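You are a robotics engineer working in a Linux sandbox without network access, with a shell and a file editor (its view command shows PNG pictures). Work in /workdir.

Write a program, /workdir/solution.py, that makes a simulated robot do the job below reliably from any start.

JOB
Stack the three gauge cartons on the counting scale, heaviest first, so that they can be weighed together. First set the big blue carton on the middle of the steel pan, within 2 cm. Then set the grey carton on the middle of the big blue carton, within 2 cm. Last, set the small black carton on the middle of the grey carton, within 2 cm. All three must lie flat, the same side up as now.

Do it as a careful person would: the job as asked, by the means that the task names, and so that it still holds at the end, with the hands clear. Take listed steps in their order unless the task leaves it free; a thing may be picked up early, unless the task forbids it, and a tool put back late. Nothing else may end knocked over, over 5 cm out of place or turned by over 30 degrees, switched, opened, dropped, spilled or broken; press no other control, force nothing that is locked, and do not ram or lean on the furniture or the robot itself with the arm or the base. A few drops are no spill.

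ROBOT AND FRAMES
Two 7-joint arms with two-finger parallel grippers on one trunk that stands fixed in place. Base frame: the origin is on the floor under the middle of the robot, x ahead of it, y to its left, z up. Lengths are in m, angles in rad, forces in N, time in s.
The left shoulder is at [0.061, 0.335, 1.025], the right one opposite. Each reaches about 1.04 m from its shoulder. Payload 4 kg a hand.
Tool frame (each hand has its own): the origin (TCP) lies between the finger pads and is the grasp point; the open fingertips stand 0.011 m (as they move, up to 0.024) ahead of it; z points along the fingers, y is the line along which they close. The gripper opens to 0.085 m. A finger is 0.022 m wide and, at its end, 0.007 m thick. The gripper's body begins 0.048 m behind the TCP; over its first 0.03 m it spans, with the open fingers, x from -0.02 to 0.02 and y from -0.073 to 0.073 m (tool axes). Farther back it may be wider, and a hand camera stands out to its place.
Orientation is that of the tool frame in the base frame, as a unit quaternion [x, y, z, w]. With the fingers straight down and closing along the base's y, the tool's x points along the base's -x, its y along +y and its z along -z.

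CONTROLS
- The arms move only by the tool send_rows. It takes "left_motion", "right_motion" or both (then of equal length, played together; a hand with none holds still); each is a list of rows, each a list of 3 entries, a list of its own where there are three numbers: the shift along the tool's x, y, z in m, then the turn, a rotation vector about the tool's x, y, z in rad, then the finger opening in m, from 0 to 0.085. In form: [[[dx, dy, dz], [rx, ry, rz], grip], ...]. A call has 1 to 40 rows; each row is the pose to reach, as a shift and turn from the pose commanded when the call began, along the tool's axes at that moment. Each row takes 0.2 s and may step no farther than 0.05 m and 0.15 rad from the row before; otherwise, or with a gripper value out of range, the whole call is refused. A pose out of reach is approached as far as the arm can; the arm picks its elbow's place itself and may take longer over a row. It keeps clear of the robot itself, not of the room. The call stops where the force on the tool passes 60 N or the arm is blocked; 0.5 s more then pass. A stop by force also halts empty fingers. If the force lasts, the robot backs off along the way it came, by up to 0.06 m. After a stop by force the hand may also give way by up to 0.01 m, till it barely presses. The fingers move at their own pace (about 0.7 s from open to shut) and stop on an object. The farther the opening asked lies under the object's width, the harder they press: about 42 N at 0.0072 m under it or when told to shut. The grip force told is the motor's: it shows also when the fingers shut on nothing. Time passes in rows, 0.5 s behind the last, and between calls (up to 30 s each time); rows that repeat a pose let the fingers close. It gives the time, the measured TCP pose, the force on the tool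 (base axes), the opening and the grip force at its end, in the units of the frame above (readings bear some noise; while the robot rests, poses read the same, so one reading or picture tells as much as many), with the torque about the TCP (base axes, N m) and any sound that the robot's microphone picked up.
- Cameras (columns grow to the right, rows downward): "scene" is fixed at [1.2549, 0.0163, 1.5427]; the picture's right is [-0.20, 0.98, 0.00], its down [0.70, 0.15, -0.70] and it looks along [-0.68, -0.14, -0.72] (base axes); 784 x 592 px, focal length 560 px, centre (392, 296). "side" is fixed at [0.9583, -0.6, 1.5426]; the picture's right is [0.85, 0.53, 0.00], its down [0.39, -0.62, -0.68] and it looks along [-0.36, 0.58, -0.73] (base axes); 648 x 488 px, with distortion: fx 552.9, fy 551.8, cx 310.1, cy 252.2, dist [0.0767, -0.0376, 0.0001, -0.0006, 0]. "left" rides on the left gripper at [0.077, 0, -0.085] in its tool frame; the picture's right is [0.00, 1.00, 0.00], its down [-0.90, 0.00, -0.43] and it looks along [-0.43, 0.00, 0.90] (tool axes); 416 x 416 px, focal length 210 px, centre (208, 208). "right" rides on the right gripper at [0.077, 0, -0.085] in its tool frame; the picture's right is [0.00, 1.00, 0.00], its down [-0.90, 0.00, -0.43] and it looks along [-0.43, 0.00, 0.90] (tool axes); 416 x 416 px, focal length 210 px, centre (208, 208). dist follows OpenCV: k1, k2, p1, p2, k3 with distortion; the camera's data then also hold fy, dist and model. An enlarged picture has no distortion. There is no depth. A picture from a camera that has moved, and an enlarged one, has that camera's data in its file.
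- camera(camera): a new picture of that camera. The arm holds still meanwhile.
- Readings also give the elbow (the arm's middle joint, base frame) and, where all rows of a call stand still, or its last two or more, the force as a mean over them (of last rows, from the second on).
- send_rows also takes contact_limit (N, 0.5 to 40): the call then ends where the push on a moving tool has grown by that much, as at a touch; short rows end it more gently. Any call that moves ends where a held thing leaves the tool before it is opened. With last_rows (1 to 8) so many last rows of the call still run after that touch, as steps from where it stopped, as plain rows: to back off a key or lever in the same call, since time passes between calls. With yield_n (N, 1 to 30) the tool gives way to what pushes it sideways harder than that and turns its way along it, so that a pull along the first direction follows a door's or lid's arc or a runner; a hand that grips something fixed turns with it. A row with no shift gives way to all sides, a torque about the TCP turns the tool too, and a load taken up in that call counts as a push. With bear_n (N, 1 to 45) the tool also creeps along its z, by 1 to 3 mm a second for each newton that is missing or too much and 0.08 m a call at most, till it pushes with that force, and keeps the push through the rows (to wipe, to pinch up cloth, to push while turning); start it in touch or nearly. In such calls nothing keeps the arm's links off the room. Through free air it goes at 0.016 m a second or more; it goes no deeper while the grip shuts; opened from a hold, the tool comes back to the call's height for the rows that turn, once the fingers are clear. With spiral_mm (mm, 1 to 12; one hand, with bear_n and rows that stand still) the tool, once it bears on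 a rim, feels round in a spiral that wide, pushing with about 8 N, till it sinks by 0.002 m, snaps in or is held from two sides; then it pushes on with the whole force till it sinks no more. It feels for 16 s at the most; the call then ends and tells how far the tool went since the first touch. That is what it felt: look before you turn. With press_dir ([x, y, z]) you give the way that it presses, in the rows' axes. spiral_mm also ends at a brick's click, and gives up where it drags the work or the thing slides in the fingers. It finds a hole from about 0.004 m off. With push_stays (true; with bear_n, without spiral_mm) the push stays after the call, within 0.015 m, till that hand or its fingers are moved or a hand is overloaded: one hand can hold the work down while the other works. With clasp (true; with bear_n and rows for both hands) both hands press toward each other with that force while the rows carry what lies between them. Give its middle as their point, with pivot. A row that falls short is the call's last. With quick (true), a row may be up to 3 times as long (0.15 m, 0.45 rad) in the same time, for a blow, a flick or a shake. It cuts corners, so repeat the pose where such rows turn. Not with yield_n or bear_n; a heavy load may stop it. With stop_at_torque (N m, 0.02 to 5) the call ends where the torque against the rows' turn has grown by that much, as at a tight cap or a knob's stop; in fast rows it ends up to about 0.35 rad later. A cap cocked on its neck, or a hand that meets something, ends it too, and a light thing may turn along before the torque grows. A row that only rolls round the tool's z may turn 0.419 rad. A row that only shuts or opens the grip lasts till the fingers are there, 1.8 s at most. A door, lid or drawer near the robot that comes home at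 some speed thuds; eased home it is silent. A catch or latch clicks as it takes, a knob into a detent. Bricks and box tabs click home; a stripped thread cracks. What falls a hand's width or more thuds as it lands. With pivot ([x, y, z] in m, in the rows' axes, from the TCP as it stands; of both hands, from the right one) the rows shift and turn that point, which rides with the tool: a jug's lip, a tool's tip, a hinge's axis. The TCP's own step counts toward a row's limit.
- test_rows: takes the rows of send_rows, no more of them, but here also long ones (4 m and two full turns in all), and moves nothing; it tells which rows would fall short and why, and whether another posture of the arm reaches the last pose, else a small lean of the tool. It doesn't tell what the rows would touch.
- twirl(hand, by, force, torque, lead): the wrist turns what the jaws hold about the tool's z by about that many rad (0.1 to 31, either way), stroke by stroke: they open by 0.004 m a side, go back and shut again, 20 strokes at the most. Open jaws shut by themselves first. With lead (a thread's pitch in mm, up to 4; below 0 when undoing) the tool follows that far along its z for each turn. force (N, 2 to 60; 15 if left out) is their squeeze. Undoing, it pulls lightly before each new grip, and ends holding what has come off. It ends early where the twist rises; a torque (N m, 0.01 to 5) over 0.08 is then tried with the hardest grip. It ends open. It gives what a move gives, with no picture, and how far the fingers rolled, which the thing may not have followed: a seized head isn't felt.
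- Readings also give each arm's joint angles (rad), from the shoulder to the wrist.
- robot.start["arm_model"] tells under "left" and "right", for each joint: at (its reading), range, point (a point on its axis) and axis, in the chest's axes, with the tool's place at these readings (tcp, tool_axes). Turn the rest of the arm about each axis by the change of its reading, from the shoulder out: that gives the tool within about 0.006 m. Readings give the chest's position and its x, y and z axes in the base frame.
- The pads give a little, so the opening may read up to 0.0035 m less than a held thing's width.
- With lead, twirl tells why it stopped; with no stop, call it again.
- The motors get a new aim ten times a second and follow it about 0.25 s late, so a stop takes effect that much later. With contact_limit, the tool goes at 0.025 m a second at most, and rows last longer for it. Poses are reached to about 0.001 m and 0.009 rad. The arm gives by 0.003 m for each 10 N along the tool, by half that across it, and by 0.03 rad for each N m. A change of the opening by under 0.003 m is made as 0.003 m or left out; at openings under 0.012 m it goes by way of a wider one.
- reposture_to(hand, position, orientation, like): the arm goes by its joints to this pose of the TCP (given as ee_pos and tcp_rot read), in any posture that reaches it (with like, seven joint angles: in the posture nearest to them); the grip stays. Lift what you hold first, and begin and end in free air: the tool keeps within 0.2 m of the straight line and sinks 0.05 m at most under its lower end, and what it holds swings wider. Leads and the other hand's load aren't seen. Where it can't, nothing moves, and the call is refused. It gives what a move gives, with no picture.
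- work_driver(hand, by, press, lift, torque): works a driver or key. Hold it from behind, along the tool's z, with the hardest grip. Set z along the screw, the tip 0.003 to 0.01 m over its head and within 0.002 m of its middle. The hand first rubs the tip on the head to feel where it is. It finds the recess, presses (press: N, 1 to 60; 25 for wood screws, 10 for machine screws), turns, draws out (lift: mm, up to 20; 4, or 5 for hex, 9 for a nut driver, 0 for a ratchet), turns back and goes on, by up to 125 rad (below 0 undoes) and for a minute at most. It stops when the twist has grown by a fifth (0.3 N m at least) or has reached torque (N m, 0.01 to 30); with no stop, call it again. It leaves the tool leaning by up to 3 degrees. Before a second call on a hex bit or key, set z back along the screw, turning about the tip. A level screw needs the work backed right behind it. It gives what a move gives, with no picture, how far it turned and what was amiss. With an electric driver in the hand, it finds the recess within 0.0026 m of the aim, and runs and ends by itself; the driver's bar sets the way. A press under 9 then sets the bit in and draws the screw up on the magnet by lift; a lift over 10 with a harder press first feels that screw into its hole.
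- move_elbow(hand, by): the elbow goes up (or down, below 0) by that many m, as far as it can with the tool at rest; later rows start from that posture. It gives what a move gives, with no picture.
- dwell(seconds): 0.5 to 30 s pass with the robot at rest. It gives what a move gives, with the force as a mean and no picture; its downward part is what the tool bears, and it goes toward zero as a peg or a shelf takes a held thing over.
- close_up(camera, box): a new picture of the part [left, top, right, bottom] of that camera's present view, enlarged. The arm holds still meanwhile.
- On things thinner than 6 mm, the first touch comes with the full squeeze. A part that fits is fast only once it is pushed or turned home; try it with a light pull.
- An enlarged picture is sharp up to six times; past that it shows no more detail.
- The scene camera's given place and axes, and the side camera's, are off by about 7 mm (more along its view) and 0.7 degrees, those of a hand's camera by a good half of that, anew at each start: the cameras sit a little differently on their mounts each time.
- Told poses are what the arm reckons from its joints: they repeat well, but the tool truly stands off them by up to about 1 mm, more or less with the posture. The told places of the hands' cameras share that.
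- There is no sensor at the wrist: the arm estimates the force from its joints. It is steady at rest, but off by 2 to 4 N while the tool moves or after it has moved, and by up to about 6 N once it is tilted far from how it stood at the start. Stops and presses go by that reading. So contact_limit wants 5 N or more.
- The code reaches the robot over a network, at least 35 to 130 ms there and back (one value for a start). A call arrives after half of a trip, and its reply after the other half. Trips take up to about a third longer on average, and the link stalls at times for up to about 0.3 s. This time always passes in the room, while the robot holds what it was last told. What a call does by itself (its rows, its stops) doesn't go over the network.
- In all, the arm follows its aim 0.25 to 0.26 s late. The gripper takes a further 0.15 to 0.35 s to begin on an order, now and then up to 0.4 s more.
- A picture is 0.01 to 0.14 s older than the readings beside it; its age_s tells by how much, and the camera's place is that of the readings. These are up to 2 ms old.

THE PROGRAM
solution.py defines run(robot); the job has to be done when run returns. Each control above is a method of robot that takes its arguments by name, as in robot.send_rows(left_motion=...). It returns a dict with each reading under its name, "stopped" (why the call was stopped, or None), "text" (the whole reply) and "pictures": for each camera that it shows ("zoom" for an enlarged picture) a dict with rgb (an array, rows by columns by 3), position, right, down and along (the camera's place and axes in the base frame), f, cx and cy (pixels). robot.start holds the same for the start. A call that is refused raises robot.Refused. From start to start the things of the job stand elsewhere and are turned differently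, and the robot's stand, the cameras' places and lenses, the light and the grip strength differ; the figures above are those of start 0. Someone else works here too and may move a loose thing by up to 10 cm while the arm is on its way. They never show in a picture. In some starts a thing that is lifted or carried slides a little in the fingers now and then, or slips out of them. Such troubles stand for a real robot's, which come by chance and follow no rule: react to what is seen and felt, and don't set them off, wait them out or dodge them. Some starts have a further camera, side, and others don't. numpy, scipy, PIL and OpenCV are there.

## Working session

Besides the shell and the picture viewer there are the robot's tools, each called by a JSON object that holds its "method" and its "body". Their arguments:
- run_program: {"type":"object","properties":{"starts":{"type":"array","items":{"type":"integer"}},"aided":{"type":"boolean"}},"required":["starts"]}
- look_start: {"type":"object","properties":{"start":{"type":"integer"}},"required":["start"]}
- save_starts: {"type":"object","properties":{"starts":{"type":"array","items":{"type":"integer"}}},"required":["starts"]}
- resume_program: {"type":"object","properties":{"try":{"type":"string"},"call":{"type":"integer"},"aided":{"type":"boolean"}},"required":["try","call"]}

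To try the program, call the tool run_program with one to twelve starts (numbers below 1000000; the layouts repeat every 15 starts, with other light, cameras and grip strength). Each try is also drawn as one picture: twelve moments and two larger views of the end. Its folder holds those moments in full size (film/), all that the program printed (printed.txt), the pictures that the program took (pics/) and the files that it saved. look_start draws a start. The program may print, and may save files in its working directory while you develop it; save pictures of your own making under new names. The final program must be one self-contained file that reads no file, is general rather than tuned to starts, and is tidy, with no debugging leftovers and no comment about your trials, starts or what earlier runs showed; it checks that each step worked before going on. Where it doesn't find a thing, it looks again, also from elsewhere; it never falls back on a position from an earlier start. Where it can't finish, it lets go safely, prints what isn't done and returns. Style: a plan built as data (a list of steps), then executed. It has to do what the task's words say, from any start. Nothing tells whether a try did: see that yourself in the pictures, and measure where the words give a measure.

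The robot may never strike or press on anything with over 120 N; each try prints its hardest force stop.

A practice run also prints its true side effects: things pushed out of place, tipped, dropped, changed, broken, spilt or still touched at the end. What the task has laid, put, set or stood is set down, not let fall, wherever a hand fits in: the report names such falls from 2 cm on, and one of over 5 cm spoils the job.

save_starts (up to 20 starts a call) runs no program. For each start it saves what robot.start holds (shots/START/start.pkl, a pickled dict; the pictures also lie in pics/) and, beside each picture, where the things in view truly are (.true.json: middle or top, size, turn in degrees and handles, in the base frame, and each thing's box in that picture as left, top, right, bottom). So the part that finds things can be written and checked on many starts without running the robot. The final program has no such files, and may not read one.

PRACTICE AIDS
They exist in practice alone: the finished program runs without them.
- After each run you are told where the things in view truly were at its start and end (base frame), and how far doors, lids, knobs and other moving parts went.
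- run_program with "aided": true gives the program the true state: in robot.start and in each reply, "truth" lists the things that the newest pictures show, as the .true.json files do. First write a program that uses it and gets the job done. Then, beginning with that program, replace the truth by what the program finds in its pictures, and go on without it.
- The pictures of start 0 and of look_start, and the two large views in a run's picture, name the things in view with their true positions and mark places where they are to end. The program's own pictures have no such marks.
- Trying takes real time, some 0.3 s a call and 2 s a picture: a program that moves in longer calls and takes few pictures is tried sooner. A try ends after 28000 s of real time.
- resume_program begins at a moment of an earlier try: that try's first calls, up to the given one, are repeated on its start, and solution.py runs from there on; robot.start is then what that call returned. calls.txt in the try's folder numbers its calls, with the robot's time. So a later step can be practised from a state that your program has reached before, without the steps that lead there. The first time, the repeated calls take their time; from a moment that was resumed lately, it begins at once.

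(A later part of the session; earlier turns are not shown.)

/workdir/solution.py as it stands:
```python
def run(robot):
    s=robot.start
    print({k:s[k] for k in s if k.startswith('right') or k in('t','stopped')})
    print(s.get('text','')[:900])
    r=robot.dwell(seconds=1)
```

{"method": "resume_program", "body": {"try": "018_start212", "call": 47}}

```text
start 212: the program ran to its end; ended at 90 s after 1 calls; force stops 0; side effects: none; picture: runs/020_start212/film.png
truly, at the start (base frame, m): gauge carton middle [0.448, -0.098, 0.822], turned -45.0 degrees; counting scale pan top [0.778, 0.099, 0.888], turned -45.0 degrees; gauge carton middle [0.532, -0.155, 0.817], turned -45.0 degrees; gauge carton middle [0.731, -0.239, 0.809], turned -45.0 degrees; counting scale tare button middle [0.568, 0.016, 0.847], slid to -0.0 (shut 0.0, open 0.003); counting scale one piece button middle [0.617, -0.033, 0.847], slid to -0.0 (shut 0.0, open 0.003); counting scale power switch middle [0.682, -0.109, 0.845], turned to 0.0 degrees (shut 0.0, open 70.0)
truly, at the end (base frame, m): gauge carton middle [0.448, -0.099, 0.822], turned -46.0 degrees; counting scale pan top [0.778, 0.099, 0.888], turned -45.0 degrees; gauge carton middle [0.532, -0.155, 0.817], turned -45.0 degrees; gauge carton middle [0.731, -0.239, 0.809], turned -45.0 degrees; counting scale tare button middle [0.568, 0.016, 0.847], slid to -0.0 (shut 0.0, open 0.003); counting scale one piece button middle [0.617, -0.033, 0.847], slid to -0.0 (shut 0.0, open 0.003); counting scale power switch middle [0.682, -0.109, 0.845], turned to 0.0 degrees (shut 0.0, open 70.0); first sorting bench top drawer middle [0.665, -0.141, 0.665], slid to 0.0 (shut 0.0, open 0.38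); scale pan middle [0.778, 0.099, 0.883], slid to -0.0 (shut -0.002, open 0.006); large hex nut middle [0.775, -0.317, 0.812], turned -70.0 degrees; large hex nut middle [0.823, -0.266, 0.812], turned -63.0 degrees; large hex nut middle [0.811, -0.351, 0.812], turned -62.0 degrees
truly, parts that move: counting scale tare button slides from 0 (shut) to 3 (open) mm: -0 at the start, -0 to -0 on the way, -0 at the end; counting scale one piece button slides from 0 (shut) to 3 (open) mm: -0 at the start, -0 to -0 on the way, -0 at the end; counting scale power switch turns from 0 (shut) to 70 (open) degrees: 0 at the start, 0 to 0 on the way, 0 at the end; scale pan slides from -2 (shut) to 6 (open) mm: -0 at the start, -0 to -0 on the way, -0 at the end; first sorting bench top drawer slides from 0 (shut) to 380 (open) mm: 0 at the start, 0 to 0 on the way, 0 at the end; first sorting bench middle drawer slides from 0 (shut) to 380 (open) mm: 0 at the start, 0 to 0 on the way, 0 at the end
{'stopped': 'stopped in row 5 (right hand): the held thing left the tool; the commanded pose is now the measured one', 't': 88.5, 'right_ee_pos': [0.4505, -0.0973, 0.8777], 'right_tcp_rot': [0.891, 0.357, 0.26, -0.104], 'right_force': [0.5, 1.1, 0.6], 'right_torque': [-0.26, 0.1, -0.06], 'right_width': 0.0653, 'right_grasp_force': 0.0, 'right_joint angles': [0.534, 0.365, 0.159, 2.306, -1.826, 0.257, 2.126], 'right_elbow': [0.1929, -0.2581, 1.4181], "right joints allow a turn about the tool's z of": [6.283, -1.047]}
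t: 88.5
left_ee_pos: [0.3023, 0.4494, 1.1498]
left_tcp_rot: [0.0, 1.0, 0.0, 0.001]
left_force: [-0.1, 0.4, 0.8]
left_torque: [-0.06, 0.11, 0.05]
left_width: 0.0853
left_grasp_force: 0.1
left_joint angles: [1.101, -0.417, 1.009, 1.648, 0.353, 1.714, 3.061]
left_elbow: [-0.0069, 0.4809, 1.412]
right_ee_pos: [0.4505, -0.0973, 0.8777]
right_tcp_rot: [0.891, 0.357, 0.26, -0.104]
right_force: [0.5, 1.1, 0.6]
right_torque: [-0.26, 0.1, -0.06]
right_width: 0.0653
right_grasp_force: 0.0
right_joint angles: [0.534, 0.365, 0.159, 2.306, -1.826, 0.257, 2.126]
right_elbow: [0.1929, -0.2581, 1.4181]
right joints allow a turn about the tool's z of: [6.283, -1.047]
chest position: [-0.0001, -0.0001, 1.0247]
chest axes: [[1.0, 0.0, 0.0], [0.0, 1.0, 0.0], [0.0, 0.0, 1.0]]
stopped in row 5 (right hand): the held thing left the tool; the commanded pose is now the measured one
```

{"method": "resume_program", "body": {"try": "018_start212", "call": 63}}

```text
start 212: the program ran to its end; ended at 109 s after 1 calls; force stops 0; side effects: gauge box is still touched; picture: runs/021_start212/film.png
truly, at the start (base frame, m): gauge carton middle [0.448, -0.098, 0.822], turned -45.0 degrees; counting scale pan top [0.778, 0.099, 0.888], turned -45.0 degrees; gauge carton middle [0.532, -0.155, 0.817], turned -45.0 degrees; gauge carton middle [0.731, -0.239, 0.809], turned -45.0 degrees; counting scale tare button middle [0.568, 0.016, 0.847], slid to -0.0 (shut 0.0, open 0.003); counting scale one piece button middle [0.617, -0.033, 0.847], slid to -0.0 (shut 0.0, open 0.003); counting scale power switch middle [0.682, -0.109, 0.845], turned to 0.0 degrees (shut 0.0, open 70.0)
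truly, at the end (base frame, m): gauge carton middle [0.777, 0.093, 0.935], turned -44.0 degrees; counting scale pan top [0.778, 0.099, 0.888], turned -45.0 degrees; gauge carton middle [0.532, -0.155, 0.817], turned -45.0 degrees; gauge carton middle [0.731, -0.239, 0.809], turned -45.0 degrees; scale pan middle [0.778, 0.099, 0.883], slid to -0.0 (shut -0.002, open 0.006); counting scale one piece button middle [0.617, -0.033, 0.847], slid to -0.0 (shut 0.0, open 0.003); counting scale tare button middle [0.568, 0.016, 0.847], slid to -0.0 (shut 0.0, open 0.003); counting scale power switch middle [0.682, -0.109, 0.845], turned to 0.0 degrees (shut 0.0, open 70.0); large hex nut middle [0.823, -0.266, 0.812], turned -63.0 degrees; first sorting bench top drawer middle [0.665, -0.141, 0.665], slid to 0.0 (shut 0.0, open 0.38); felt dauber middle [1.032, 0.382, 0.841], turned -45.0 degrees; oil pad tin middle [1.103, 0.326, 0.811], turned 135.0 degrees; large hex nut middle [0.859, -0.3, 0.812], turned -43.0 degrees; large hex nut middle [0.775, -0.317, 0.812], turned -70.0 degrees
truly, parts that move: counting scale tare button slides from 0 (shut) to 3 (open) mm: -0 at the start, -0 to -0 on the way, -0 at the end; counting scale one piece button slides from 0 (shut) to 3 (open) mm: -0 at the start, -0 to -0 on the way, -0 at the end; counting scale power switch turns from 0 (shut) to 70 (open) degrees: 0 at the start, 0 to 0 on the way, 0 at the end; first sorting bench top drawer slides from 0 (shut) to 380 (open) mm: 0 at the start, 0 to 0 on the way, 0 at the end; scale pan slides from -2 (shut) to 6 (open) mm: -0 at the start, -0 to -0 on the way, -0 at the end; first sorting bench middle drawer slides from 0 (shut) to 380 (open) mm: 0 at the start, 0 to 0 on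 the way, 0 at the end
{'stopped': None, 't': 107.8, 'right_ee_pos': [0.7777, 0.0942, 0.9569], 'right_tcp_rot': [0.885, 0.375, 0.253, -0.108], 'right_force': [0.6, 1.0, -4.1], 'right_torque': [-0.15, 0.1, -0.1], 'right_width': 0.0697, 'right_grasp_force': 15.1, 'right_joint angles': [0.586, 1.052, 0.468, 0.599, -0.686, 1.054, 0.552], 'right_elbow': [0.3689, -0.1321, 1.2311], "right joints allow a turn about the tool's z of": [3.665, -2.618]}
t: 107.8
left_ee_pos: [0.3025, 0.4494, 1.1497]
left_tcp_rot: [0.0, 1.0, -0.001, 0.001]
left_force: [0.4, 0.3, 0.6]
left_torque: [-0.05, 0.13, -0.03]
left_width: 0.0853
left_grasp_force: 0.1
left_joint angles: [1.101, -0.417, 1.009, 1.648, 0.353, 1.714, 3.061]
left_elbow: [-0.0069, 0.4809, 1.412]
right_ee_pos: [0.7777, 0.0942, 0.9569]
right_tcp_rot: [0.885, 0.375, 0.253, -0.108]
right_force: [0.6, 1.0, -4.1]
right_torque: [-0.15, 0.1, -0.1]
right_width: 0.0697
right_grasp_force: 15.1
right_joint angles: [0.586, 1.052, 0.468, 0.599, -0.686, 1.054, 0.552]
right_elbow: [0.3689, -0.1321, 1.2311]
right joints allow a turn about the tool's z of: [3.665, -2.618]
chest position: [-0.0, -0.0001, 1.0247]
chest axes: [[1.0, 0.0, -0.0001], [0.0, 1.0, 0.0], [0.0001, 0.0, 1.0]]
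```

{"method": "resume_program", "body": {"try": "018_start212", "call": 134}}

```text
start 212: the program ran to its end; ended at 204 s after 1 calls; force stops 0; side effects: gauge box was dropped, not set down; gauge carton was let fall 8 cm into its place; picture: runs/022_start212/film.png
truly, at the start (base frame, m): gauge carton middle [0.448, -0.098, 0.822], turned -45.0 degrees; counting scale pan top [0.778, 0.099, 0.888], turned -45.0 degrees; gauge carton middle [0.532, -0.155, 0.817], turned -45.0 degrees; gauge carton middle [0.731, -0.239, 0.809], turned -45.0 degrees; counting scale tare button middle [0.568, 0.016, 0.847], slid to -0.0 (shut 0.0, open 0.003); counting scale one piece button middle [0.617, -0.033, 0.847], slid to -0.0 (shut 0.0, open 0.003); counting scale power switch middle [0.682, -0.109, 0.845], turned to 0.0 degrees (shut 0.0, open 70.0)
truly, at the end (base frame, m): gauge carton middle [0.784, 0.101, 0.909], turned -41.0 degrees; counting scale pan top [0.778, 0.099, 0.887], turned -45.0 degrees; gauge carton middle [0.759, 0.076, 0.949], turned -44.0 degrees; gauge carton middle [0.731, -0.239, 0.809], turned -45.0 degrees; counting scale power switch middle [0.682, -0.109, 0.845], turned to 0.0 degrees (shut 0.0, open 70.0); large hex nut middle [0.775, -0.317, 0.812], turned -70.0 degrees; large hex nut middle [0.823, -0.266, 0.812], turned -63.0 degrees; large hex nut middle [0.811, -0.351, 0.812], turned -62.0 degrees; large hex nut middle [0.859, -0.3, 0.812], turned -43.0 degrees; grey counting tray middle [0.835, -0.326, 0.81], turned -43.0 degrees; large hex nut middle [0.848, -0.385, 0.812], turned -30.0 degrees; large hex nut middle [0.896, -0.334, 0.812], turned -59.0 degrees; counting scale one piece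 button middle [0.617, -0.033, 0.847], slid to -0.0 (shut 0.0, open 0.003); counting scale tare button middle [0.568, 0.016, 0.847], slid to -0.0 (shut 0.0, open 0.003); unsorted bolt middle [0.962, -0.452, 0.84], turned -45.0 degrees; scale pan middle [0.778, 0.099, 0.882], slid to 0.0011 (shut -0.002, open 0.006)
truly, parts that move: counting scale tare button slides from 0 (shut) to 3 (open) mm: -0 at the start, -0 to -0 on the way, -0 at the end; counting scale one piece button slides from 0 (shut) to 3 (open) mm: -0 at the start, -0 to -0 on the way, -0 at the end; counting scale power switch turns from 0 (shut) to 70 (open) degrees: 0 at the start, 0 to 0 on the way, 0 at the end; scale pan slides from -2 (shut) to 6 (open) mm: -0 at the start, -0 to 3.3 on the way, 1.1 at the end; first sorting bench top drawer slides from 0 (shut) to 380 (open) mm: 0 at the start, 0 to 0 on the way, 0 at the end; first sorting bench middle drawer slides from 0 (shut) to 380 (open) mm: 0 at the start, 0 to 0 on the way, 0 at the end
{'stopped': None, 't': 202.8, 'right_ee_pos': [0.7239, -0.2449, 1.0371], 'right_tcp_rot': [0.871, 0.357, 0.311, -0.131], 'right_force': [0.5, 1.7, -0.3], 'right_torque': [-0.09, 0.12, -0.25], 'right_width': 0.0445, 'right_grasp_force': 0.0, 'right_joint angles': [-0.682, 0.988, -1.417, 1.292, 0.799, 0.929, 0.264], 'right_elbow': [0.3229, -0.5581, 1.2611], "right joints allow a turn about the tool's z of": [4.189, -2.967]}
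t: 202.8
left_ee_pos: [0.3023, 0.4494, 1.1497]
left_tcp_rot: [0.0, 1.0, 0.0, 0.001]
left_force: [0.6, -0.7, 0.9]
left_torque: [-0.03, 0.1, 0.03]
left_width: 0.0853
left_grasp_force: 0.1
left_joint angles: [1.101, -0.417, 1.009, 1.648, 0.353, 1.714, 3.06]
left_elbow: [-0.0069, 0.4809, 1.412]
right_ee_pos: [0.7239, -0.2449, 1.0371]
right_tcp_rot: [0.871, 0.357, 0.311, -0.131]
right_force: [0.5, 1.7, -0.3]
right_torque: [-0.09, 0.12, -0.25]
right_width: 0.0445
right_grasp_force: 0.0
right_joint angles: [-0.682, 0.988, -1.417, 1.292, 0.799, 0.929, 0.264]
right_elbow: [0.3229, -0.5581, 1.2611]
right joints allow a turn about the tool's z of: [4.189, -2.967]
chest position: [-0.0001, -0.0001, 1.0247]
chest axes: [[1.0, 0.0, 0.0], [0.0, 1.0, 0.0], [0.0, 0.0, 1.0]]
```

```bash
cd /workdir; cp good_v2.py solution.py; grep -v "pic#" runs/019_start212/dbg.txt | cut -c1-170 | head -80
```

```text
PARK left cpu0
PARK right cpu0
    repo r t23 [ 546.5  -13.9 1146.2] w 0.0853 g 0.1 f [0.9, 1.1, 0.4] 
  reposture True [-0.   0.5 -1.2  1.5  1.1  1.2 -1.2]
  measure grey [ 531.9 -154.4  833.1] yaw-46 err[-0.5  0.3 -0.9] tilt 0/0
  measure black [ 730.2 -238.9  817.1] yaw-46 err[-0.7 -0.5 -0.9] tilt 0/0
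  inspect True [779.2  97.7 887.1] [-6.6  2.1 -5.3  1.6 -1.   1.1]
FIND blue cpu25
  measure blue [453.  -96.3 844.1] yaw-46 err[ 2.3  0.7 -0.4] tilt 0/0
  measure grey [ 532.4 -156.3  833.2] yaw-46 err[ 1.2 -0.6 -0.8] tilt 0/0
PICK blue right tilt32 [ 0.  -2.8 -0.3] w2.66 open0.085 out[0. 0. 0.] goal[779.2  97.7 932.1] cpu32
  measure blue [452.5 -96.  844.1] yaw-46 err[ 1.7  0.6 -0.4] tilt 0/0
    send r t82 [449.9 -97.1 843.4] w 0.0853 g 0.0 f [0.1, 0.7, 0.6] 
  feel_down False -0.4
  measure blue [452.1 -95.4 844.1] yaw-47 err[ 0.9  0.7 -0.4] tilt 0/0
    send r t84 [450.1 -97.1 844. ] w 0.0697 g 15.1 f [1.0, 0.6, 0.6] 
    send r t86 [450.  -97.1 878.2] w 0.0697 g 14.9 f [-0.1, 1.3, -4.6] 
    send r t88 [449.6 -97.4 956.4] w 0.0697 g 15.2 f [0.0, 0.6, -3.3] 
PUT_DOWN [779.2  97.7 932.1] cpu33
    send r t92 [778.4  95.3 957.3] w 0.0694 g 15.3 f [-0.3, 0.2, -3.8] 
  check_hold blue err[ 0.5  0.7 -0.5] tilt 1/1 slide[ 0.7  0.2 -4.4 -0.1  0.8 -0.6]
    send r t94 [776.   96.5 961.5] w 0.0697 g 14.5 f [-0.4, 0.3, -3.9] 
  check_hold blue err[ 0.4  0.5 -1.5] tilt 1/0 slide[ 0.7  0.2 -4.6 -0.1  0.9 -0.7]
    send r t95 [776.   97.1 957. ] w 0.0697 g 15.0 f [0.2, 0.8, -4.1] 
    send r t100 [776.8  95.8 935.6] w 0.0697 g 15.3 f [0.3, 0.6, -1.4] stopped in row 19 (right hand): the force on the tool changed by as much as was asked; the
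    send r t102 [776.7  95.6 935.2] w 0.0697 g 15.7 f [-0.5, 0.1, -0.3] stopped in row 7 (right hand): the force on the tool changed by as much as was asked; the 
  feel_down True 10.5
FIND blue cpu34
  measure blue [779.3  96.5 932.1] yaw-43 err[ 1.4  0.8 -0.4] tilt 0/0
FIND grey cpu34
  measure grey [ 532.9 -156.2  833.1] yaw-46 err[ 1.5 -0.2 -0.9] tilt 0/0
  measure black [ 730.4 -240.6  817.1] yaw-46 err[ 0.7 -1.5 -0.9] tilt 0/0
PICK grey right tilt40 [ 0.  -4.7 -1.8] w3.09 open0.065 out[0. 0. 0.] goal[779.3  96.5 966.1] cpu35
    repo r t124 [ 529.7 -159.6 1157.2] w 0.0653 g 0.1 f [-0.5, 1.4, 0.9] 
  reposture True [-1.   0.7 -1.9  1.7  0.7  1.  -0.1]
  measure grey [ 532.  -156.1  833.1] yaw-46 err[ 0.8 -0.8 -0.9] tilt 0/0
    send r t131 [ 528.3 -159.3  831.5] w 0.0653 g 0.1 f [0.4, 1.4, -0.2] 
  feel_down False 0.1
  measure grey [ 532.1 -156.   833.1] yaw-46 err[ 0.7 -0.6 -0.9] tilt 0/0
    send r t132 [ 528.7 -159.1  832.3] w 0.05 g 15.5 f [0.5, 1.9, -0.1] 
    send r t134 [ 528.6 -159.4  865.9] w 0.05 g 15.3 f [0.8, 2.0, -2.9] 
    send r t136 [ 528.5 -160.   989.4] w 0.05 g 14.8 f [0.5, 1.2, -2.1] 
    send r t139 [ 657.8  -28.2 1005.6] w 0.0496 g 15.4 f [1.2, 0.3, -2.0] 
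  check_hold grey err[ 0.6 -0.6 -1.4] tilt 4/3 slide[-0.1 -0.7 -5.9  2.9  0.2 -0.7]
  measure blue [778.8  95.6 932.1] yaw-44 err[ 1.6 -0.3 -0.4] tilt 0/0
PUT_DOWN [779.3  96.5 966.1] cpu36
    send r t142 [776.4  94.3 997.2] w 0.0496 g 15.2 f [1.2, 2.2, -3.0] 
  check_hold grey err[ 0.5 -0.4 -1.4] tilt 1/1 slide[ 0.6 -0.9 -6.2  2.5  0.6 -0.6]
    send r t144 [776.6  93.4 992.1] w 0.0496 g 14.8 f [0.8, 2.5, -2.9] 
    send r t148 [777.1  94.5 970.3] w 0.0496 g 15.0 f [0.7, 0.6, 0.6] stopped in row 18 (right hand): the force on the tool changed by as much as was asked; the
    send r t150 [776.6  94.4 970. ] w 0.0496 g 15.2 f [0.9, 1.5, 1.8] stopped in row 6 (right hand): the force on the tool changed by as much as was asked; the 
  feel_down True 10.3
FIND grey cpu37
  measure grey [779.3  96.  966.2] yaw-43 err[ 0.9 -0.5  0.2] tilt 0/0
FIND black cpu37
  measure black [ 731.1 -240.1  817.2] yaw-45 err[ 0.8 -0.7 -0.8] tilt 0/0
PICK black right tilt40 [ 0.  -6.7 11.4] w2.32 open0.064 out[0. 0. 0.] goal[779.3  96.  984.2] cpu38
  measure black [ 730.8 -239.5  817.1] yaw-44 err[ 0.2 -0.5 -0.9] tilt 0/0
    send r t166 [ 725.4 -244.9  828.2] w 0.0643 g 0.1 f [0.5, 1.2, 0.6] 
  feel_down False -0.3
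  measure black [ 730.6 -239.8  817.1] yaw-45 err[ 0.3 -0.9 -0.9] tilt 0/0
    send r t168 [ 725.6 -243.9  828.7] w 0.049 g 15.1 f [0.8, 1.6, 0.5] 
    send r t170 [ 725.7 -244.1  863.2] w 0.049 g 14.9 f [-0.1, 2.3, -1.1] 
    send r t172 [ 726.1 -244.1 1020.1] w 0.049 g 15.3 f [-1.3, 2.1, -0.8] 
    send r t175 [ 749.5  -76.5 1035.4] w 0.049 g 14.8 f [0.2, 2.0, -0.9] 
  check_hold black err[ 1.   0.1 -1.5] tilt 0/0 slide[-0.   0.9 -0.3 -0.4  0.1 -0. ]
  measure grey [780.4  94.9 966.1] yaw-42 err[ 2.4 -0.6  0.1] tilt 0/0
PUT_DOWN [779.3  96.  984.2] cpu39
    send r t179 [ 773.3   90.5 1021.8] w 0.049 g 15.3 f [0.3, 1.5, -0.8] 
  check_hold black err[ 0.6  0.2 -0.7] tilt 0/1 slide[-0.2  0.9  0.1  0.6 -0.1 -0. ]
    send r t181 [ 774.7   90.6 1016.2] w 0.049 g 14.9 f [-0.5, 1.9, -0.6] 
    send r t185 [774.4  91.  994.6] w 0.049 g 15.6 f [0.8, 2.6, 2.5] stopped in row 20 (right hand): the force on the tool changed by as much as was asked; the
    send r t187 [774.5  90.7 994.3] w 0.049 g 15.6 f [0.9, 2.6, 3.4] stopped in row 8 (right hand): the force on the tool changed by as much as was asked; the 
  feel_down True 10.5
FIND black cpu40
  measure black [778.9  95.1 984.1] yaw-42 err[-0.1  0.   0.1] tilt 0/0
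PARK right cpu40
    repo r t200 [ 305.2 -442.3 1149.9] w 0.0853 g 0.1 f [0.0, 0.1, 0.8] 
  reposture True [-0.5 -0.2 -0.   1.7 -0.   1.5  0.5]
PARK left cpu40
```

```bash
cd /workdir; python - <<'E'
import glob,re
for f in sorted(glob.glob('runs/01[4579]_*/dbg.txt')):
    out=[];cur=None
    for l in open(f):
        if l.startswith('PICK'):
            cur=[l.split()[1][:3]]; out.append(cur)
        m=re.search(r'\] w ([\d.]+) g ([\d.]+)',l)
        if m and cur is not None:
            g=float(m[2])
            if g>3: cur.append(int(g))
            if 'left the' in l or 'the he' in l: cur.append('SLIP z%s'%re.findall(r'[\d.]+',l.split('[')[1])[2])
    print(f[5:18],' | '.join(' '.join(map(str,c)) for c in out))
E
```

```text
014_start106/ blu 16 16 15 15 16 16 16 16 | gre 19 19 19 19 | gre 18 19 19 18 18 18 19 18 | bla 16 15 16 15 15 15 16 15 15
014_start116/ blu | blu 18 17 17 18 17 17 17 17 | gre 21 21 21 21 21 21 21 21 | bla 18 17 SLIP z947.6 | bla 17 17 18 17 17 18 18 18 18
014_start117/ blu 15 14 14 14 13 14 15 | gre 14 14 14 14 14 15 15 14 | bla 14 14 15 14 14 14 15 14
014_start118/ blu 22 22 23 23 22 23 23 23 | gre 23 23 23 24 23 24 23 23 | bla 19 19 19 19 19 20 20 19
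014_start119/ blu 16 15 16 17 15 16 16 16 | blu 16 15 16 15 15 15 15 | gre 16 SLIP z863.4 | gre 16 16 15 15 15 15 15 15 | bla 16 15 15 15 15 15 15 15 15
014_start121/ blu 28 28 28 28 27 28 28 | gre | gre 26 26 26 26 26 25 26 25 | bla 26 26 26 26 25 25 25 26
014_start122/ blu 24 23 23 23 23 24 23 | gre 24 24 24 24 24 25 24 24 24 24 | bla 23 23 23 24 23 22 23 22 23
014_start136/ blu | blu 16 16 16 15 15 17 16 16 | gre | gre 16 16 17 16 17 16 16 16 | bla 13 13 13 14 13 13 14 13
014_start140/ blu 11 11 10 11 11 10 11 | gre | gre 12 11 11 11 11 11 11 11 | bla 11 11 11 11 11 11 11 11
014_start142/ blu 24 23 23 23 23 23 23 | gre 24 24 24 24 24 24 24 24 | bla 24 23 24 23 23 23 24 23 23 23 23
014_start151/ blu | blu 14 14 14 14 14 14 15 14 | gre | gre 16 16 17 16 16 16 17 16 | bla 14 14 14 14 14 14 14 14
014_start157/ blu 12 11 12 12 12 12 12 | gre 12 13 12 12 12 12 12 12 | bla | bla 12 12 12 12 12 12 12 12
015_start106/ blu 16 16 16 16 16 16 16 | gre 19 18 19 18 19 19 19 19 | bla 16 16 16 16 16 16 16 16
015_start107/ blu 22 22 21 21 22 23 22 | gre | gre 22 22 22 22 22 22 22 22 | bla 22 21 22 21 21 22 22 22
015_start110/ blu 18 18 18 17 18 18 17 | gre 18 18 17 18 18 18 18 18 | bla | bla 15 15 15 15 15 15 16 16
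015_start111/ blu 11 11 11 11 11 11 11 | gre 13 13 13 13 13 12 13 13 | bla 11 11 10 11 11 11 11 11
015_start116/ blu 18 18 17 17 17 17 18 17 | gre 21 21 21 21 21 21 21 21 | bla 17 17 17 17 18 18 17 17
015_start119/ blu 16 16 15 15 15 14 15 | blu 15 15 15 15 15 15 15 | gre 15 16 16 16 15 15 15 15 | bla 15 15 16 15 15 15 15 15
015_start13/d blu 15 14 SLIP z954.9 | blu 15 SLIP z875.5 | blu 14 14 14 14 15 15 15 | gre 15 14 14 14 14 15 15 15 | bla 14 SLIP z862.1 | bla 14 14 14 14 14 14 15 14
015_start136/ blu 16 16 16 16 16 16 17 | gre 16 16 16 16 16 16 16 16 | bla 13 13 13 14 13 13 13 13
015_start151/ blu 14 14 14 14 14 14 13 | gre 15 15 15 15 15 15 15 15 | bla 14 15 14 15 15 14 14 15
015_start22/d blu 14 14 14 14 14 14 13 14 | gre 14 SLIP z866.3 | gre 15 14 14 15 14 14 15 15 | bla 14 14 14 14 14 14 14 15
017_start0/db blu 20 19 18 19 20 19 20 | gre 24 24 23 23 23 23 23 23 | bla 19 19 19 19 19 20 20 19 19
017_start1/db blu 18 18 17 18 17 18 18 | gre 22 22 22 21 21 22 21 21 | bla 18 18 17 17 17 18 17 17
017_start106/ blu 15 SLIP z887.7 | blu 16 15 15 16 16 15 16 15 | gre 19 19 19 19 19 18 19 19 | bla 15 15 15 15 15 16 16 16
017_start14/d blu | blu 22 22 21 22 22 22 21 | gre 22 22 22 22 22 22 23 22 | bla 19 18 19 18 19 19 18 18
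017_start142/ blu 24 23 23 23 22 22 22 22 | gre 24 23 SLIP z961.2 | gre 23 23 24 23 23 23 24 24 | bla 23 SLIP z856.7 | bla 23 23 23 23 23 24 23 23
017_start22/d blu 14 14 14 14 14 14 14 15 | gre 14 15 15 14 14 14 14 14 14 | bla 14 14 14 14 14 14 14 14 14
017_start4/db blu | blu 22 23 22 22 22 23 22 | gre 22 21 22 22 22 22 22 21 | bla 22 21 22 21 22 22 22 22
017_start5/db blu 14 14 13 14 13 14 14 | gre 14 14 13 14 14 14 14 14 | bla 13 13 12 13 12 13 13 13
017_start7/db blu 20 19 20 21 20 20 20 | gre 20 20 21 21 21 21 21 21 | bla 20 20 20 20 20 20 20 | bla 20 20 20 20 20 20 20 20
017_start9/db blu 17 16 16 17 17 18 16 17 | gre 21 21 21 21 21 21 22 21 | bla 17 17 17 17 17 16 17 17
019_start212/ blu 15 14 15 15 14 15 15 15 | gre 15 15 14 15 15 14 15 15 | bla 15 14 15 14 15 14 15 15
019_start219/ blu 17 17 17 17 17 17 17 17 | gre 20 18 17 17 17 17 17 17 | bla 17 SLIP z859.9 | bla 17 17 17 17 17 17 16 17
```

```bash
cd /workdir; sed -n 40,50p runs/019_start212/calls.txt; cat > drop_test.py <<'E'
import numpy as np
from scipy.spatial.transform import Rotation
H=HEIGHT
def run(robot):
    s=robot.start
    R=Rotation.from_quat(s['right_tcp_rot']).as_matrix()
    up=R.T@[0,0,1.]
    n=int(np.ceil(H/.015))
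    r=robot.send_rows(right_motion=[[list(up*H*(i+1)/n),[0,0,0],0.065] for i in range(n)])
    print(r['stopped'],r['right_ee_pos'],r['right_width'])
    r=robot.send_rows(right_motion=[[[0,0,0],[0,0,0],0.085]])
    print(r['text'][-200:])
    r=robot.send_rows(right_motion=[[list(up*.02*(i+1)),[0,0,0],0.085] for i in range(4)])
    robot.dwell(seconds=2)
E
sed 's/HEIGHT/0.06/' drop_test.py > solution.py
```

```text
40 79.1 s send_rows
41 79.2 s test_rows
42 79.3 s camera
43 80.2 s send_rows
44 82.4 s send_rows
45 82.5 s camera
46 84.5 s send_rows
47 86.4 s send_rows
48 88.0 s send_rows
49 88.2 s test_rows
50 91.8 s send_rows
```

{"method": "resume_program", "body": {"try": "019_start212", "call": 46}}

```text
start 212: the program ran to its end; ended at 91 s after 4 calls; force stops 0; side effects: gauge box was dropped, not set down; gauge carton was let fall 6 cm into its place; picture: runs/023_start212/film.png
truly, at the start (base frame, m): gauge carton middle [0.448, -0.098, 0.822], turned -45.0 degrees; counting scale pan top [0.778, 0.099, 0.888], turned -45.0 degrees; gauge carton middle [0.532, -0.155, 0.817], turned -45.0 degrees; gauge carton middle [0.731, -0.239, 0.809], turned -45.0 degrees; counting scale tare button middle [0.568, 0.016, 0.847], slid to -0.0 (shut 0.0, open 0.003); counting scale one piece button middle [0.617, -0.033, 0.847], slid to -0.0 (shut 0.0, open 0.003); counting scale power switch middle [0.682, -0.109, 0.845], turned to 0.0 degrees (shut 0.0, open 70.0)
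truly, at the end (base frame, m): gauge carton middle [0.445, -0.095, 0.822], turned -44.0 degrees; counting scale pan top [0.778, 0.099, 0.888], turned -45.0 degrees; gauge carton middle [0.532, -0.155, 0.817], turned -45.0 degrees; gauge carton middle [0.731, -0.239, 0.809], turned -45.0 degrees; counting scale tare button middle [0.568, 0.016, 0.847], slid to -0.0 (shut 0.0, open 0.003); counting scale one piece button middle [0.617, -0.033, 0.847], slid to -0.0 (shut 0.0, open 0.003); counting scale power switch middle [0.682, -0.109, 0.845], turned to 0.0 degrees (shut 0.0, open 70.0); first sorting bench top drawer middle [0.665, -0.141, 0.665], slid to 0.0 (shut 0.0, open 0.38); scale pan middle [0.778, 0.099, 0.883], slid to -0.0 (shut -0.002, open 0.006); large hex nut middle [0.775, -0.317, 0.812], turned -70.0 degrees; large hex nut middle [0.823, -0.266, 0.812], turned -63.0 degrees
truly, parts that move: counting scale tare button slides from 0 (shut) to 3 (open) mm: -0 at the start, -0 to -0 on the way, -0 at the end; counting scale one piece button slides from 0 (shut) to 3 (open) mm: -0 at the start, -0 to -0 on the way, -0 at the end; counting scale power switch turns from 0 (shut) to 70 (open) degrees: 0 at the start, 0 to 0 on the way, 0 at the end; scale pan slides from -2 (shut) to 6 (open) mm: -0 at the start, -0 to -0 on the way, -0 at the end; first sorting bench top drawer slides from 0 (shut) to 380 (open) mm: 0 at the start, 0 to 0 on the way, 0 at the end; first sorting bench middle drawer slides from 0 (shut) to 380 (open) mm: 0 at the start, 0 to 0 on the way, 0 at the end
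None [0.4504, -0.0975, 0.9038] 0.0697
ow: [0.1681, -0.274, 1.4281]
right joints allow a turn about the tool's z of: [4.712, -4.014]
chest position: [-0.0001, -0.0001, 1.0247]
chest axes: [[1.0, 0.0, 0.0], [0.0, 1.0, 0.0], [0.0, 0.0, 1.0]]
```

```bash
cd /workdir; cp good_v2.py solution.py; grep -il "thud" runs/*/*.txt | head; grep -H "left the tool" runs/*/dbg.txt | grep "send" | sed -E 's/stopped in row ([0-9]+).*the measured one//; s/dbg.txt://' | awk '{print}' | cut -c1-260 | grep -vE " 8[0-9][0-9]\.[0-9 ]\]"; cat runs/023_start212/printed.txt
```

```text
runs/013_start106/dbg.txt
runs/013_start116/dbg.txt
runs/016_start1/dbg.txt
runs/016_start9/dbg.txt
runs/006_start0/    send r t143 [ 724.8 -301.7  926.3] w 0.044 g 0.0 f [-2.2, 1.3, -0.9] stopped in row 5 (right hand): the held thing left the tool; the commanded pose is now the
runs/010_start13/    send l t172 [628.1 -76.4 939.1] w 0.0448 g 0.2 f [-1.4, -0.3, 0.8] stopped in row 5 (left hand): the held thing left the tool; the commanded pose is now the 
runs/013_start106/    send r t153 [ 333.2 -352.6  943.3] w 0.0655 g 0.0 f [-0.3, -0.9, 0.2] stopped in row 4 (right hand): the held thing left the tool; the commanded pose is now the
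runs/013_start106/    send r t258 [ 400.3 -448.6  993.2] w 0.0449 g 0.1 f [-1.2, -0.6, -0.3] stopped in row 7 (right hand): the held thing left the tool; the commanded pose is now the ('heard', 'thud')
runs/013_start107/    send r t229 [ 709.7 -223.8  945.2] w 0.0432 g 0.0 f [-3.0, -0.4, -0.8] stopped in row 5 (right hand): the held thing left the tool; the commanded pose is now the
runs/013_start108/    send r t125 [503.6 -57.  918.9] w 0.0452 g 0.1 f [1.1, 3.7, -2.9] stopped in row 4 (right hand): the held thing left the tool; the commanded pose is now the
runs/013_start116/    send r t185 [ 776.8 -215.1  974.3] w 0.0445 g 0.1 f [2.0, -1.4, -2.3] stopped in row 6 (right hand): the held thing left the tool; the commanded pose is now the ('heard', 'thud')
runs/014_start116/    send r t185 [ 776.2 -214.6  947.6] w 0.0445 g 0.1 f [3.2, -0.3, -2.7] stopped in row 5 (right hand): the held thing left the tool; the commanded pose is now the
runs/015_start13/    send l t130 [546.   11.1 954.9] w 0.0646 g 0.0 f [-1.5, -1.0, 0.5] stopped in row 4 (left hand): the held thing left the tool; the commanded pose is now the 
runs/016_start0/    send r t99 [527.3 -96.9 942. ] w 0.0648 g 0.1 f [-1.1, 3.3, 0.1] stopped in row 4 (right hand): the held thing left the tool; the commanded pose is now the
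runs/016_start0/    send r t187 [ 627.5 -185.4  961.7] w 0.0452 g 0.0 f [-1.4, 2.9, 0.1] stopped in row 6 (right hand): the held thing left the tool; the commanded pose is now the
runs/016_start0/    send r t277 [602.1 -63.7 974.2] w 0.0452 g 0.1 f [-2.4, 1.3, 0.9] stopped in row 11 (right hand): the held thing left the tool; the commanded pose is now th
runs/016_start1/    send r t205 [ 372.8 -441.9  988.8] w 0.0449 g 0.0 f [-0.3, 2.6, 0.1] stopped in row 7 (right hand): the held thing left the tool; the commanded pose is now the ('heard', 'thud')
runs/016_start1/    send r t234 [ 375.3 -404.2  903.8] w 0.0415 g 0.1 f [0.9, 0.1, -0.2] stopped in row 20 (right hand): the held thing left the tool; the commanded pose is now th
runs/016_start9/    send l t174 [556.7 -61.8 953.7] w 0.0648 g 0.0 f [2.7, 0.8, 0.0] stopped in row 4 (left hand): the held thing left the tool; the commanded pose is now the  ('heard', 'thud')
runs/017_start142/    send l t164 [657.8 -75.2 961.2] w 0.0452 g 0.1 f [1.5, -0.2, 1.3] stopped in row 6 (left hand): the held thing left the tool; the commanded pose is now the 
None [0.4504, -0.0975, 0.9038] 0.0697
ow: [0.1681, -0.274, 1.4281]
right joints allow a turn about the tool's z of: [4.712, -4.014]
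chest position: [-0.0001, -0.0001, 1.0247]
chest axes: [[1.0, 0.0, 0.0], [0.0, 1.0, 0.0], [0.0, 0.0, 1.0]]
```

```bash
cd /workdir; tail -62 runs/018_start219/calls.txt | awk '{printf "%s:%s:%s ",$1,$2,substr($4,1,4)}'; echo; ls runs/018_start219/pics | grep png | tail -20 | tr '\n' ' '; python - <<'E'
import cv2,numpy as np,glob
fs=sorted(glob.glob('runs/018_start219/pics/*.png'))[-15:]
ims=[]
for f in fs:
    im=cv2.resize(cv2.imread(f),(360,360)); cv2.putText(im,f.split('/')[-1][:9],(5,25),0,0.8,(0,0,255),2); ims.append(im)
cv2.imwrite('/tmp/m.png',np.vstack([np.hstack(ims[i:i+5]) for i in (0,5,10)]))
E
```

```text
127:198.6:came 128:200.2:send 129:204.6:send 130:206.8:send 131:208.3:send 132:209.8:send 133:209.9:test 134:211.8:send 135:211.8:came 136:212.5:test 137:216.0:send 138:216.1:came 139:216.8:test 140:218.7:send 141:218.8:test 142:218.8:came 143:219.6:send 144:222.0:send 145:222.0:came 146:224.0:send 147:225.6:send 148:227.7:send 149:227.8:test 150:230.1:send 151:230.1:came 152:230.8:test 153:233.1:send 154:233.1:came 155:234.6:send 156:239.3:send 157:239.7:test 158:244.0:send 159:245.3:send 160:245.4:test 161:248.4:send 162:248.4:came 163:248.9:test 164:251.1:send 165:251.1:test 166:251.2:came 167:252.0:send 168:254.3:send 169:254.4:came 170:256.3:send 171:257.9:send 172:260.0:send 173:260.1:test 174:262.2:send 175:262.2:came 176:262.9:test 177:265.1:send 178:265.1:came 179:266.3:send 180:270.7:send 181:273.1:send 182:274.2:send 183:275.6:send 184:275.6:test 185:277.6:send 186:277.6:came 187:279.4:send 188:282.9:repo 
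113_left.png 123_left.png 126_left.png 134_right.png 137_right.png 144_right.png 147_right.png 150_right.png 159_right.png 163_right.png 167_right.png 170_right.png 177_right.png 180_right.png 189_right.png 193_right.png 196_right.png 203_right.png 206_right.png 215_right.png 
```

View /tmp/m.png

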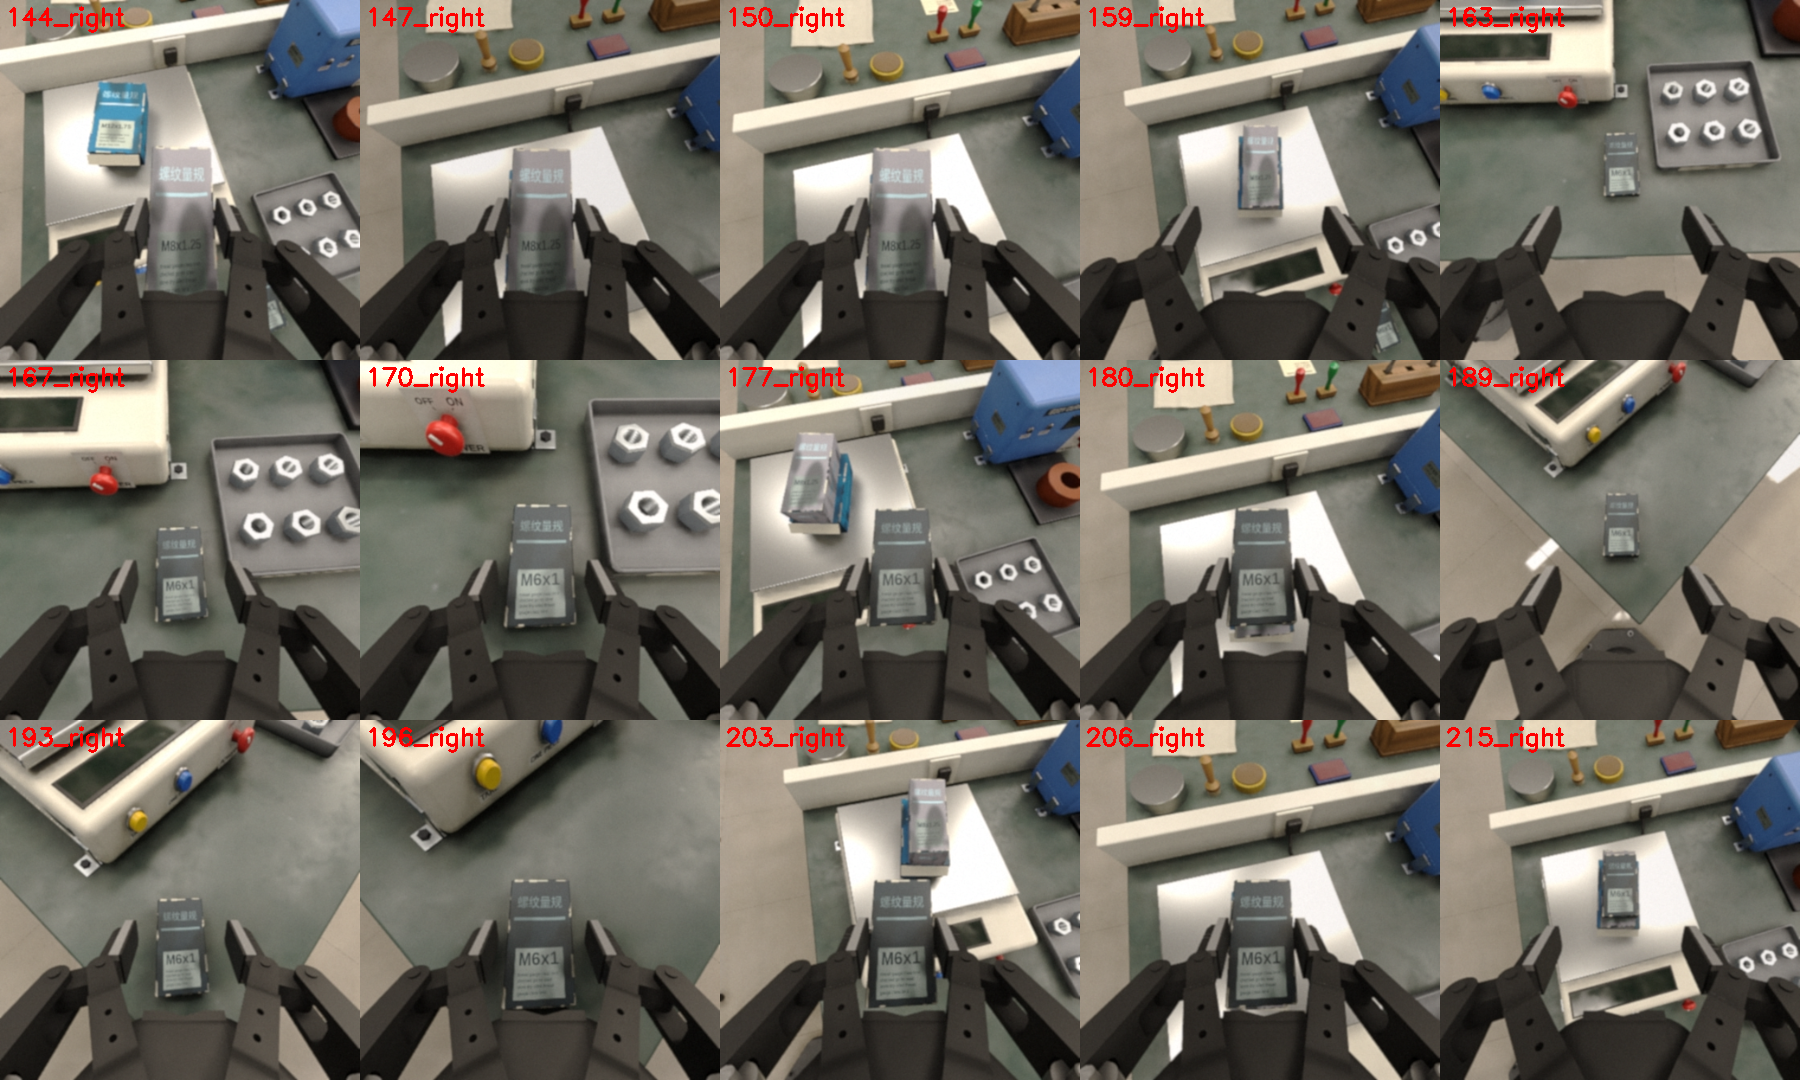

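```bash
cd /workdir; cat > solution.py <<'E'
def run(robot):
    s=robot.start
    print({k:s[k] for k in s if k in('t','stopped','right_ee_pos','right_force','right_width','right_grasp_force')})
    s=robot.dwell(seconds=1)
    print({k:s[k] for k in s if k in('t','stopped','right_ee_pos','right_force','right_width','right_grasp_force')})
    robot.camera(camera='right')
E
```

```text
(no output)
```

{"method": "resume_program", "body": {"try": "018_start219", "call": 155}}

```text
start 219: the program ran to its end; ended at 236 s after 2 calls; force stops 0; side effects: gauge box is still touched; picture: runs/024_start219/film.png
truly, at the start (base frame, m): gauge carton middle [0.518, 0.023, 0.822], turned -45.0 degrees; counting scale pan top [0.848, 0.099, 0.888], turned -45.0 degrees; gauge carton middle [0.699, -0.169, 0.817], turned -45.0 degrees; gauge carton middle [0.744, -0.216, 0.809], turned -45.0 degrees; counting scale tare button middle [0.639, 0.017, 0.847], slid to -0.0 (shut 0.0, open 0.003); counting scale one piece button middle [0.688, -0.033, 0.847], slid to -0.0 (shut 0.0, open 0.003); counting scale power switch middle [0.753, -0.109, 0.845], turned to 0.0 degrees (shut 0.0, open 70.0)
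truly, at the end (base frame, m): gauge carton middle [0.843, 0.096, 0.909], turned -60.0 degrees; counting scale pan top [0.848, 0.099, 0.887], turned -45.0 degrees; gauge carton middle [0.847, 0.097, 0.949], turned -59.0 degrees; gauge carton middle [0.847, 0.096, 0.996], turned -60.0 degrees; scale pan middle [0.848, 0.099, 0.882], slid to 0.0011 (shut -0.002, open 0.006); counting scale one piece button middle [0.688, -0.033, 0.847], slid to -0.0 (shut 0.0, open 0.003); counting scale tare button middle [0.639, 0.017, 0.847], slid to -0.0 (shut 0.0, open 0.003); counting scale power switch middle [0.753, -0.109, 0.845], turned to 0.0 degrees (shut 0.0, open 70.0); large hex nut middle [0.88, -0.193, 0.812], turned -63.0 degrees; large hex nut middle [0.916, -0.227, 0.812], turned -43.0 degrees; large hex nut middle [0.832, -0.244, 0.812], turned -70.0 degrees; grey counting tray middle [0.892, -0.253, 0.81], turned -43.0 degrees; large hex nut middle [0.869, -0.278, 0.812], turned -62.0 degrees; large hex nut middle [0.953, -0.261, 0.812], turned -59.0 degrees; first sorting bench top drawer middle [0.735, -0.141, 0.665], slid to 0.0 (shut 0.0, open 0.38); felt dauber middle [1.103, 0.382, 0.841], turned -45.0 degrees
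truly, parts that move: counting scale tare button slides from 0 (shut) to 3 (open) mm: -0 at the start, -0 to -0 on the way, -0 at the end; counting scale one piece button slides from 0 (shut) to 3 (open) mm: -0 at the start, -0 to -0 on the way, -0 at the end; counting scale power switch turns from 0 (shut) to 70 (open) degrees: 0 at the start, 0 to 0 on the way, 0 at the end; scale pan slides from -2 (shut) to 6 (open) mm: -0 at the start, -0 to 1.4 on the way, 1.1 at the end; first sorting bench top drawer slides from 0 (shut) to 380 (open) mm: 0 at the start, 0 to 0 on the way, 0 at the end
{'stopped': None, 't': 234.6, 'right_ee_pos': [0.829, 0.0864, 1.0144], 'right_force': [-3.2, -2.5, -1.0], 'right_width': 0.0484, 'right_grasp_force': 17.3}
{'stopped': None, 't': 236.1, 'right_ee_pos': [0.829, 0.0864, 1.0148], 'right_force': [-3.3, -2.5, -0.9], 'right_width': 0.0484, 'right_grasp_force': 16.9}
```

{"method": "resume_program", "body": {"try": "018_start219", "call": 156}}

```text
start 219: the program ran to its end; ended at 241 s after 2 calls; force stops 0; side effects: gauge box is still touched; picture: runs/025_start219/film.png
truly, at the start (base frame, m): gauge carton middle [0.518, 0.023, 0.822], turned -45.0 degrees; counting scale pan top [0.848, 0.099, 0.888], turned -45.0 degrees; gauge carton middle [0.699, -0.169, 0.817], turned -45.0 degrees; gauge carton middle [0.744, -0.216, 0.809], turned -45.0 degrees; counting scale tare button middle [0.639, 0.017, 0.847], slid to -0.0 (shut 0.0, open 0.003); counting scale one piece button middle [0.688, -0.033, 0.847], slid to -0.0 (shut 0.0, open 0.003); counting scale power switch middle [0.753, -0.109, 0.845], turned to 0.0 degrees (shut 0.0, open 70.0)
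truly, at the end (base frame, m): gauge carton middle [0.843, 0.096, 0.908], turned -60.0 degrees; gauge carton middle [0.847, 0.097, 0.948], turned -59.0 degrees; gauge carton middle [0.846, 0.097, 0.974], turned -60.0 degrees; scale pan middle [0.848, 0.099, 0.881], slid to 0.0023 (shut -0.002, open 0.006); counting scale one piece button middle [0.688, -0.033, 0.847], slid to -0.0 (shut 0.0, open 0.003); counting scale tare button middle [0.639, 0.017, 0.847], slid to -0.0 (shut 0.0, open 0.003); counting scale power switch middle [0.753, -0.109, 0.845], turned to 0.0 degrees (shut 0.0, open 70.0); large hex nut middle [0.88, -0.193, 0.812], turned -63.0 degrees; large hex nut middle [0.916, -0.227, 0.812], turned -43.0 degrees; large hex nut middle [0.832, -0.244, 0.812], turned -70.0 degrees; grey counting tray middle [0.892, -0.253, 0.81], turned -43.0 degrees; large hex nut middle [0.869, -0.278, 0.812], turned -62.0 degrees; first sorting bench top drawer middle [0.735, -0.141, 0.665], slid to 0.0 (shut 0.0, open 0.38); large hex nut middle [0.953, -0.261, 0.812], turned -59.0 degrees; felt dauber middle [1.103, 0.382, 0.841], turned -45.0 degrees; large hex nut middle [0.905, -0.312, 0.812], turned -30.0 degrees
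truly, parts that move: counting scale tare button slides from 0 (shut) to 3 (open) mm: -0 at the start, -0 to -0 on the way, -0 at the end; counting scale one piece button slides from 0 (shut) to 3 (open) mm: -0 at the start, -0 to -0 on the way, -0 at the end; counting scale power switch turns from 0 (shut) to 70 (open) degrees: 0 at the start, 0 to 0 on the way, 0 at the end; scale pan slides from -2 (shut) to 6 (open) mm: 1.1 at the start, 1.1 to 2.3 on the way, 2.3 at the end; first sorting bench top drawer slides from 0 (shut) to 380 (open) mm: 0 at the start, 0 to 0 on the way, 0 at the end
{'stopped': None, 't': 239.3, 'right_ee_pos': [0.8283, 0.0871, 0.9919], 'right_force': [-5.2, -1.5, 2.8], 'right_width': 0.0484, 'right_grasp_force': 17.5}
{'stopped': None, 't': 240.9, 'right_ee_pos': [0.8284, 0.0872, 0.9919], 'right_force': [-5.0, -1.3, 2.9], 'right_width': 0.0484, 'right_grasp_force': 16.9}
```

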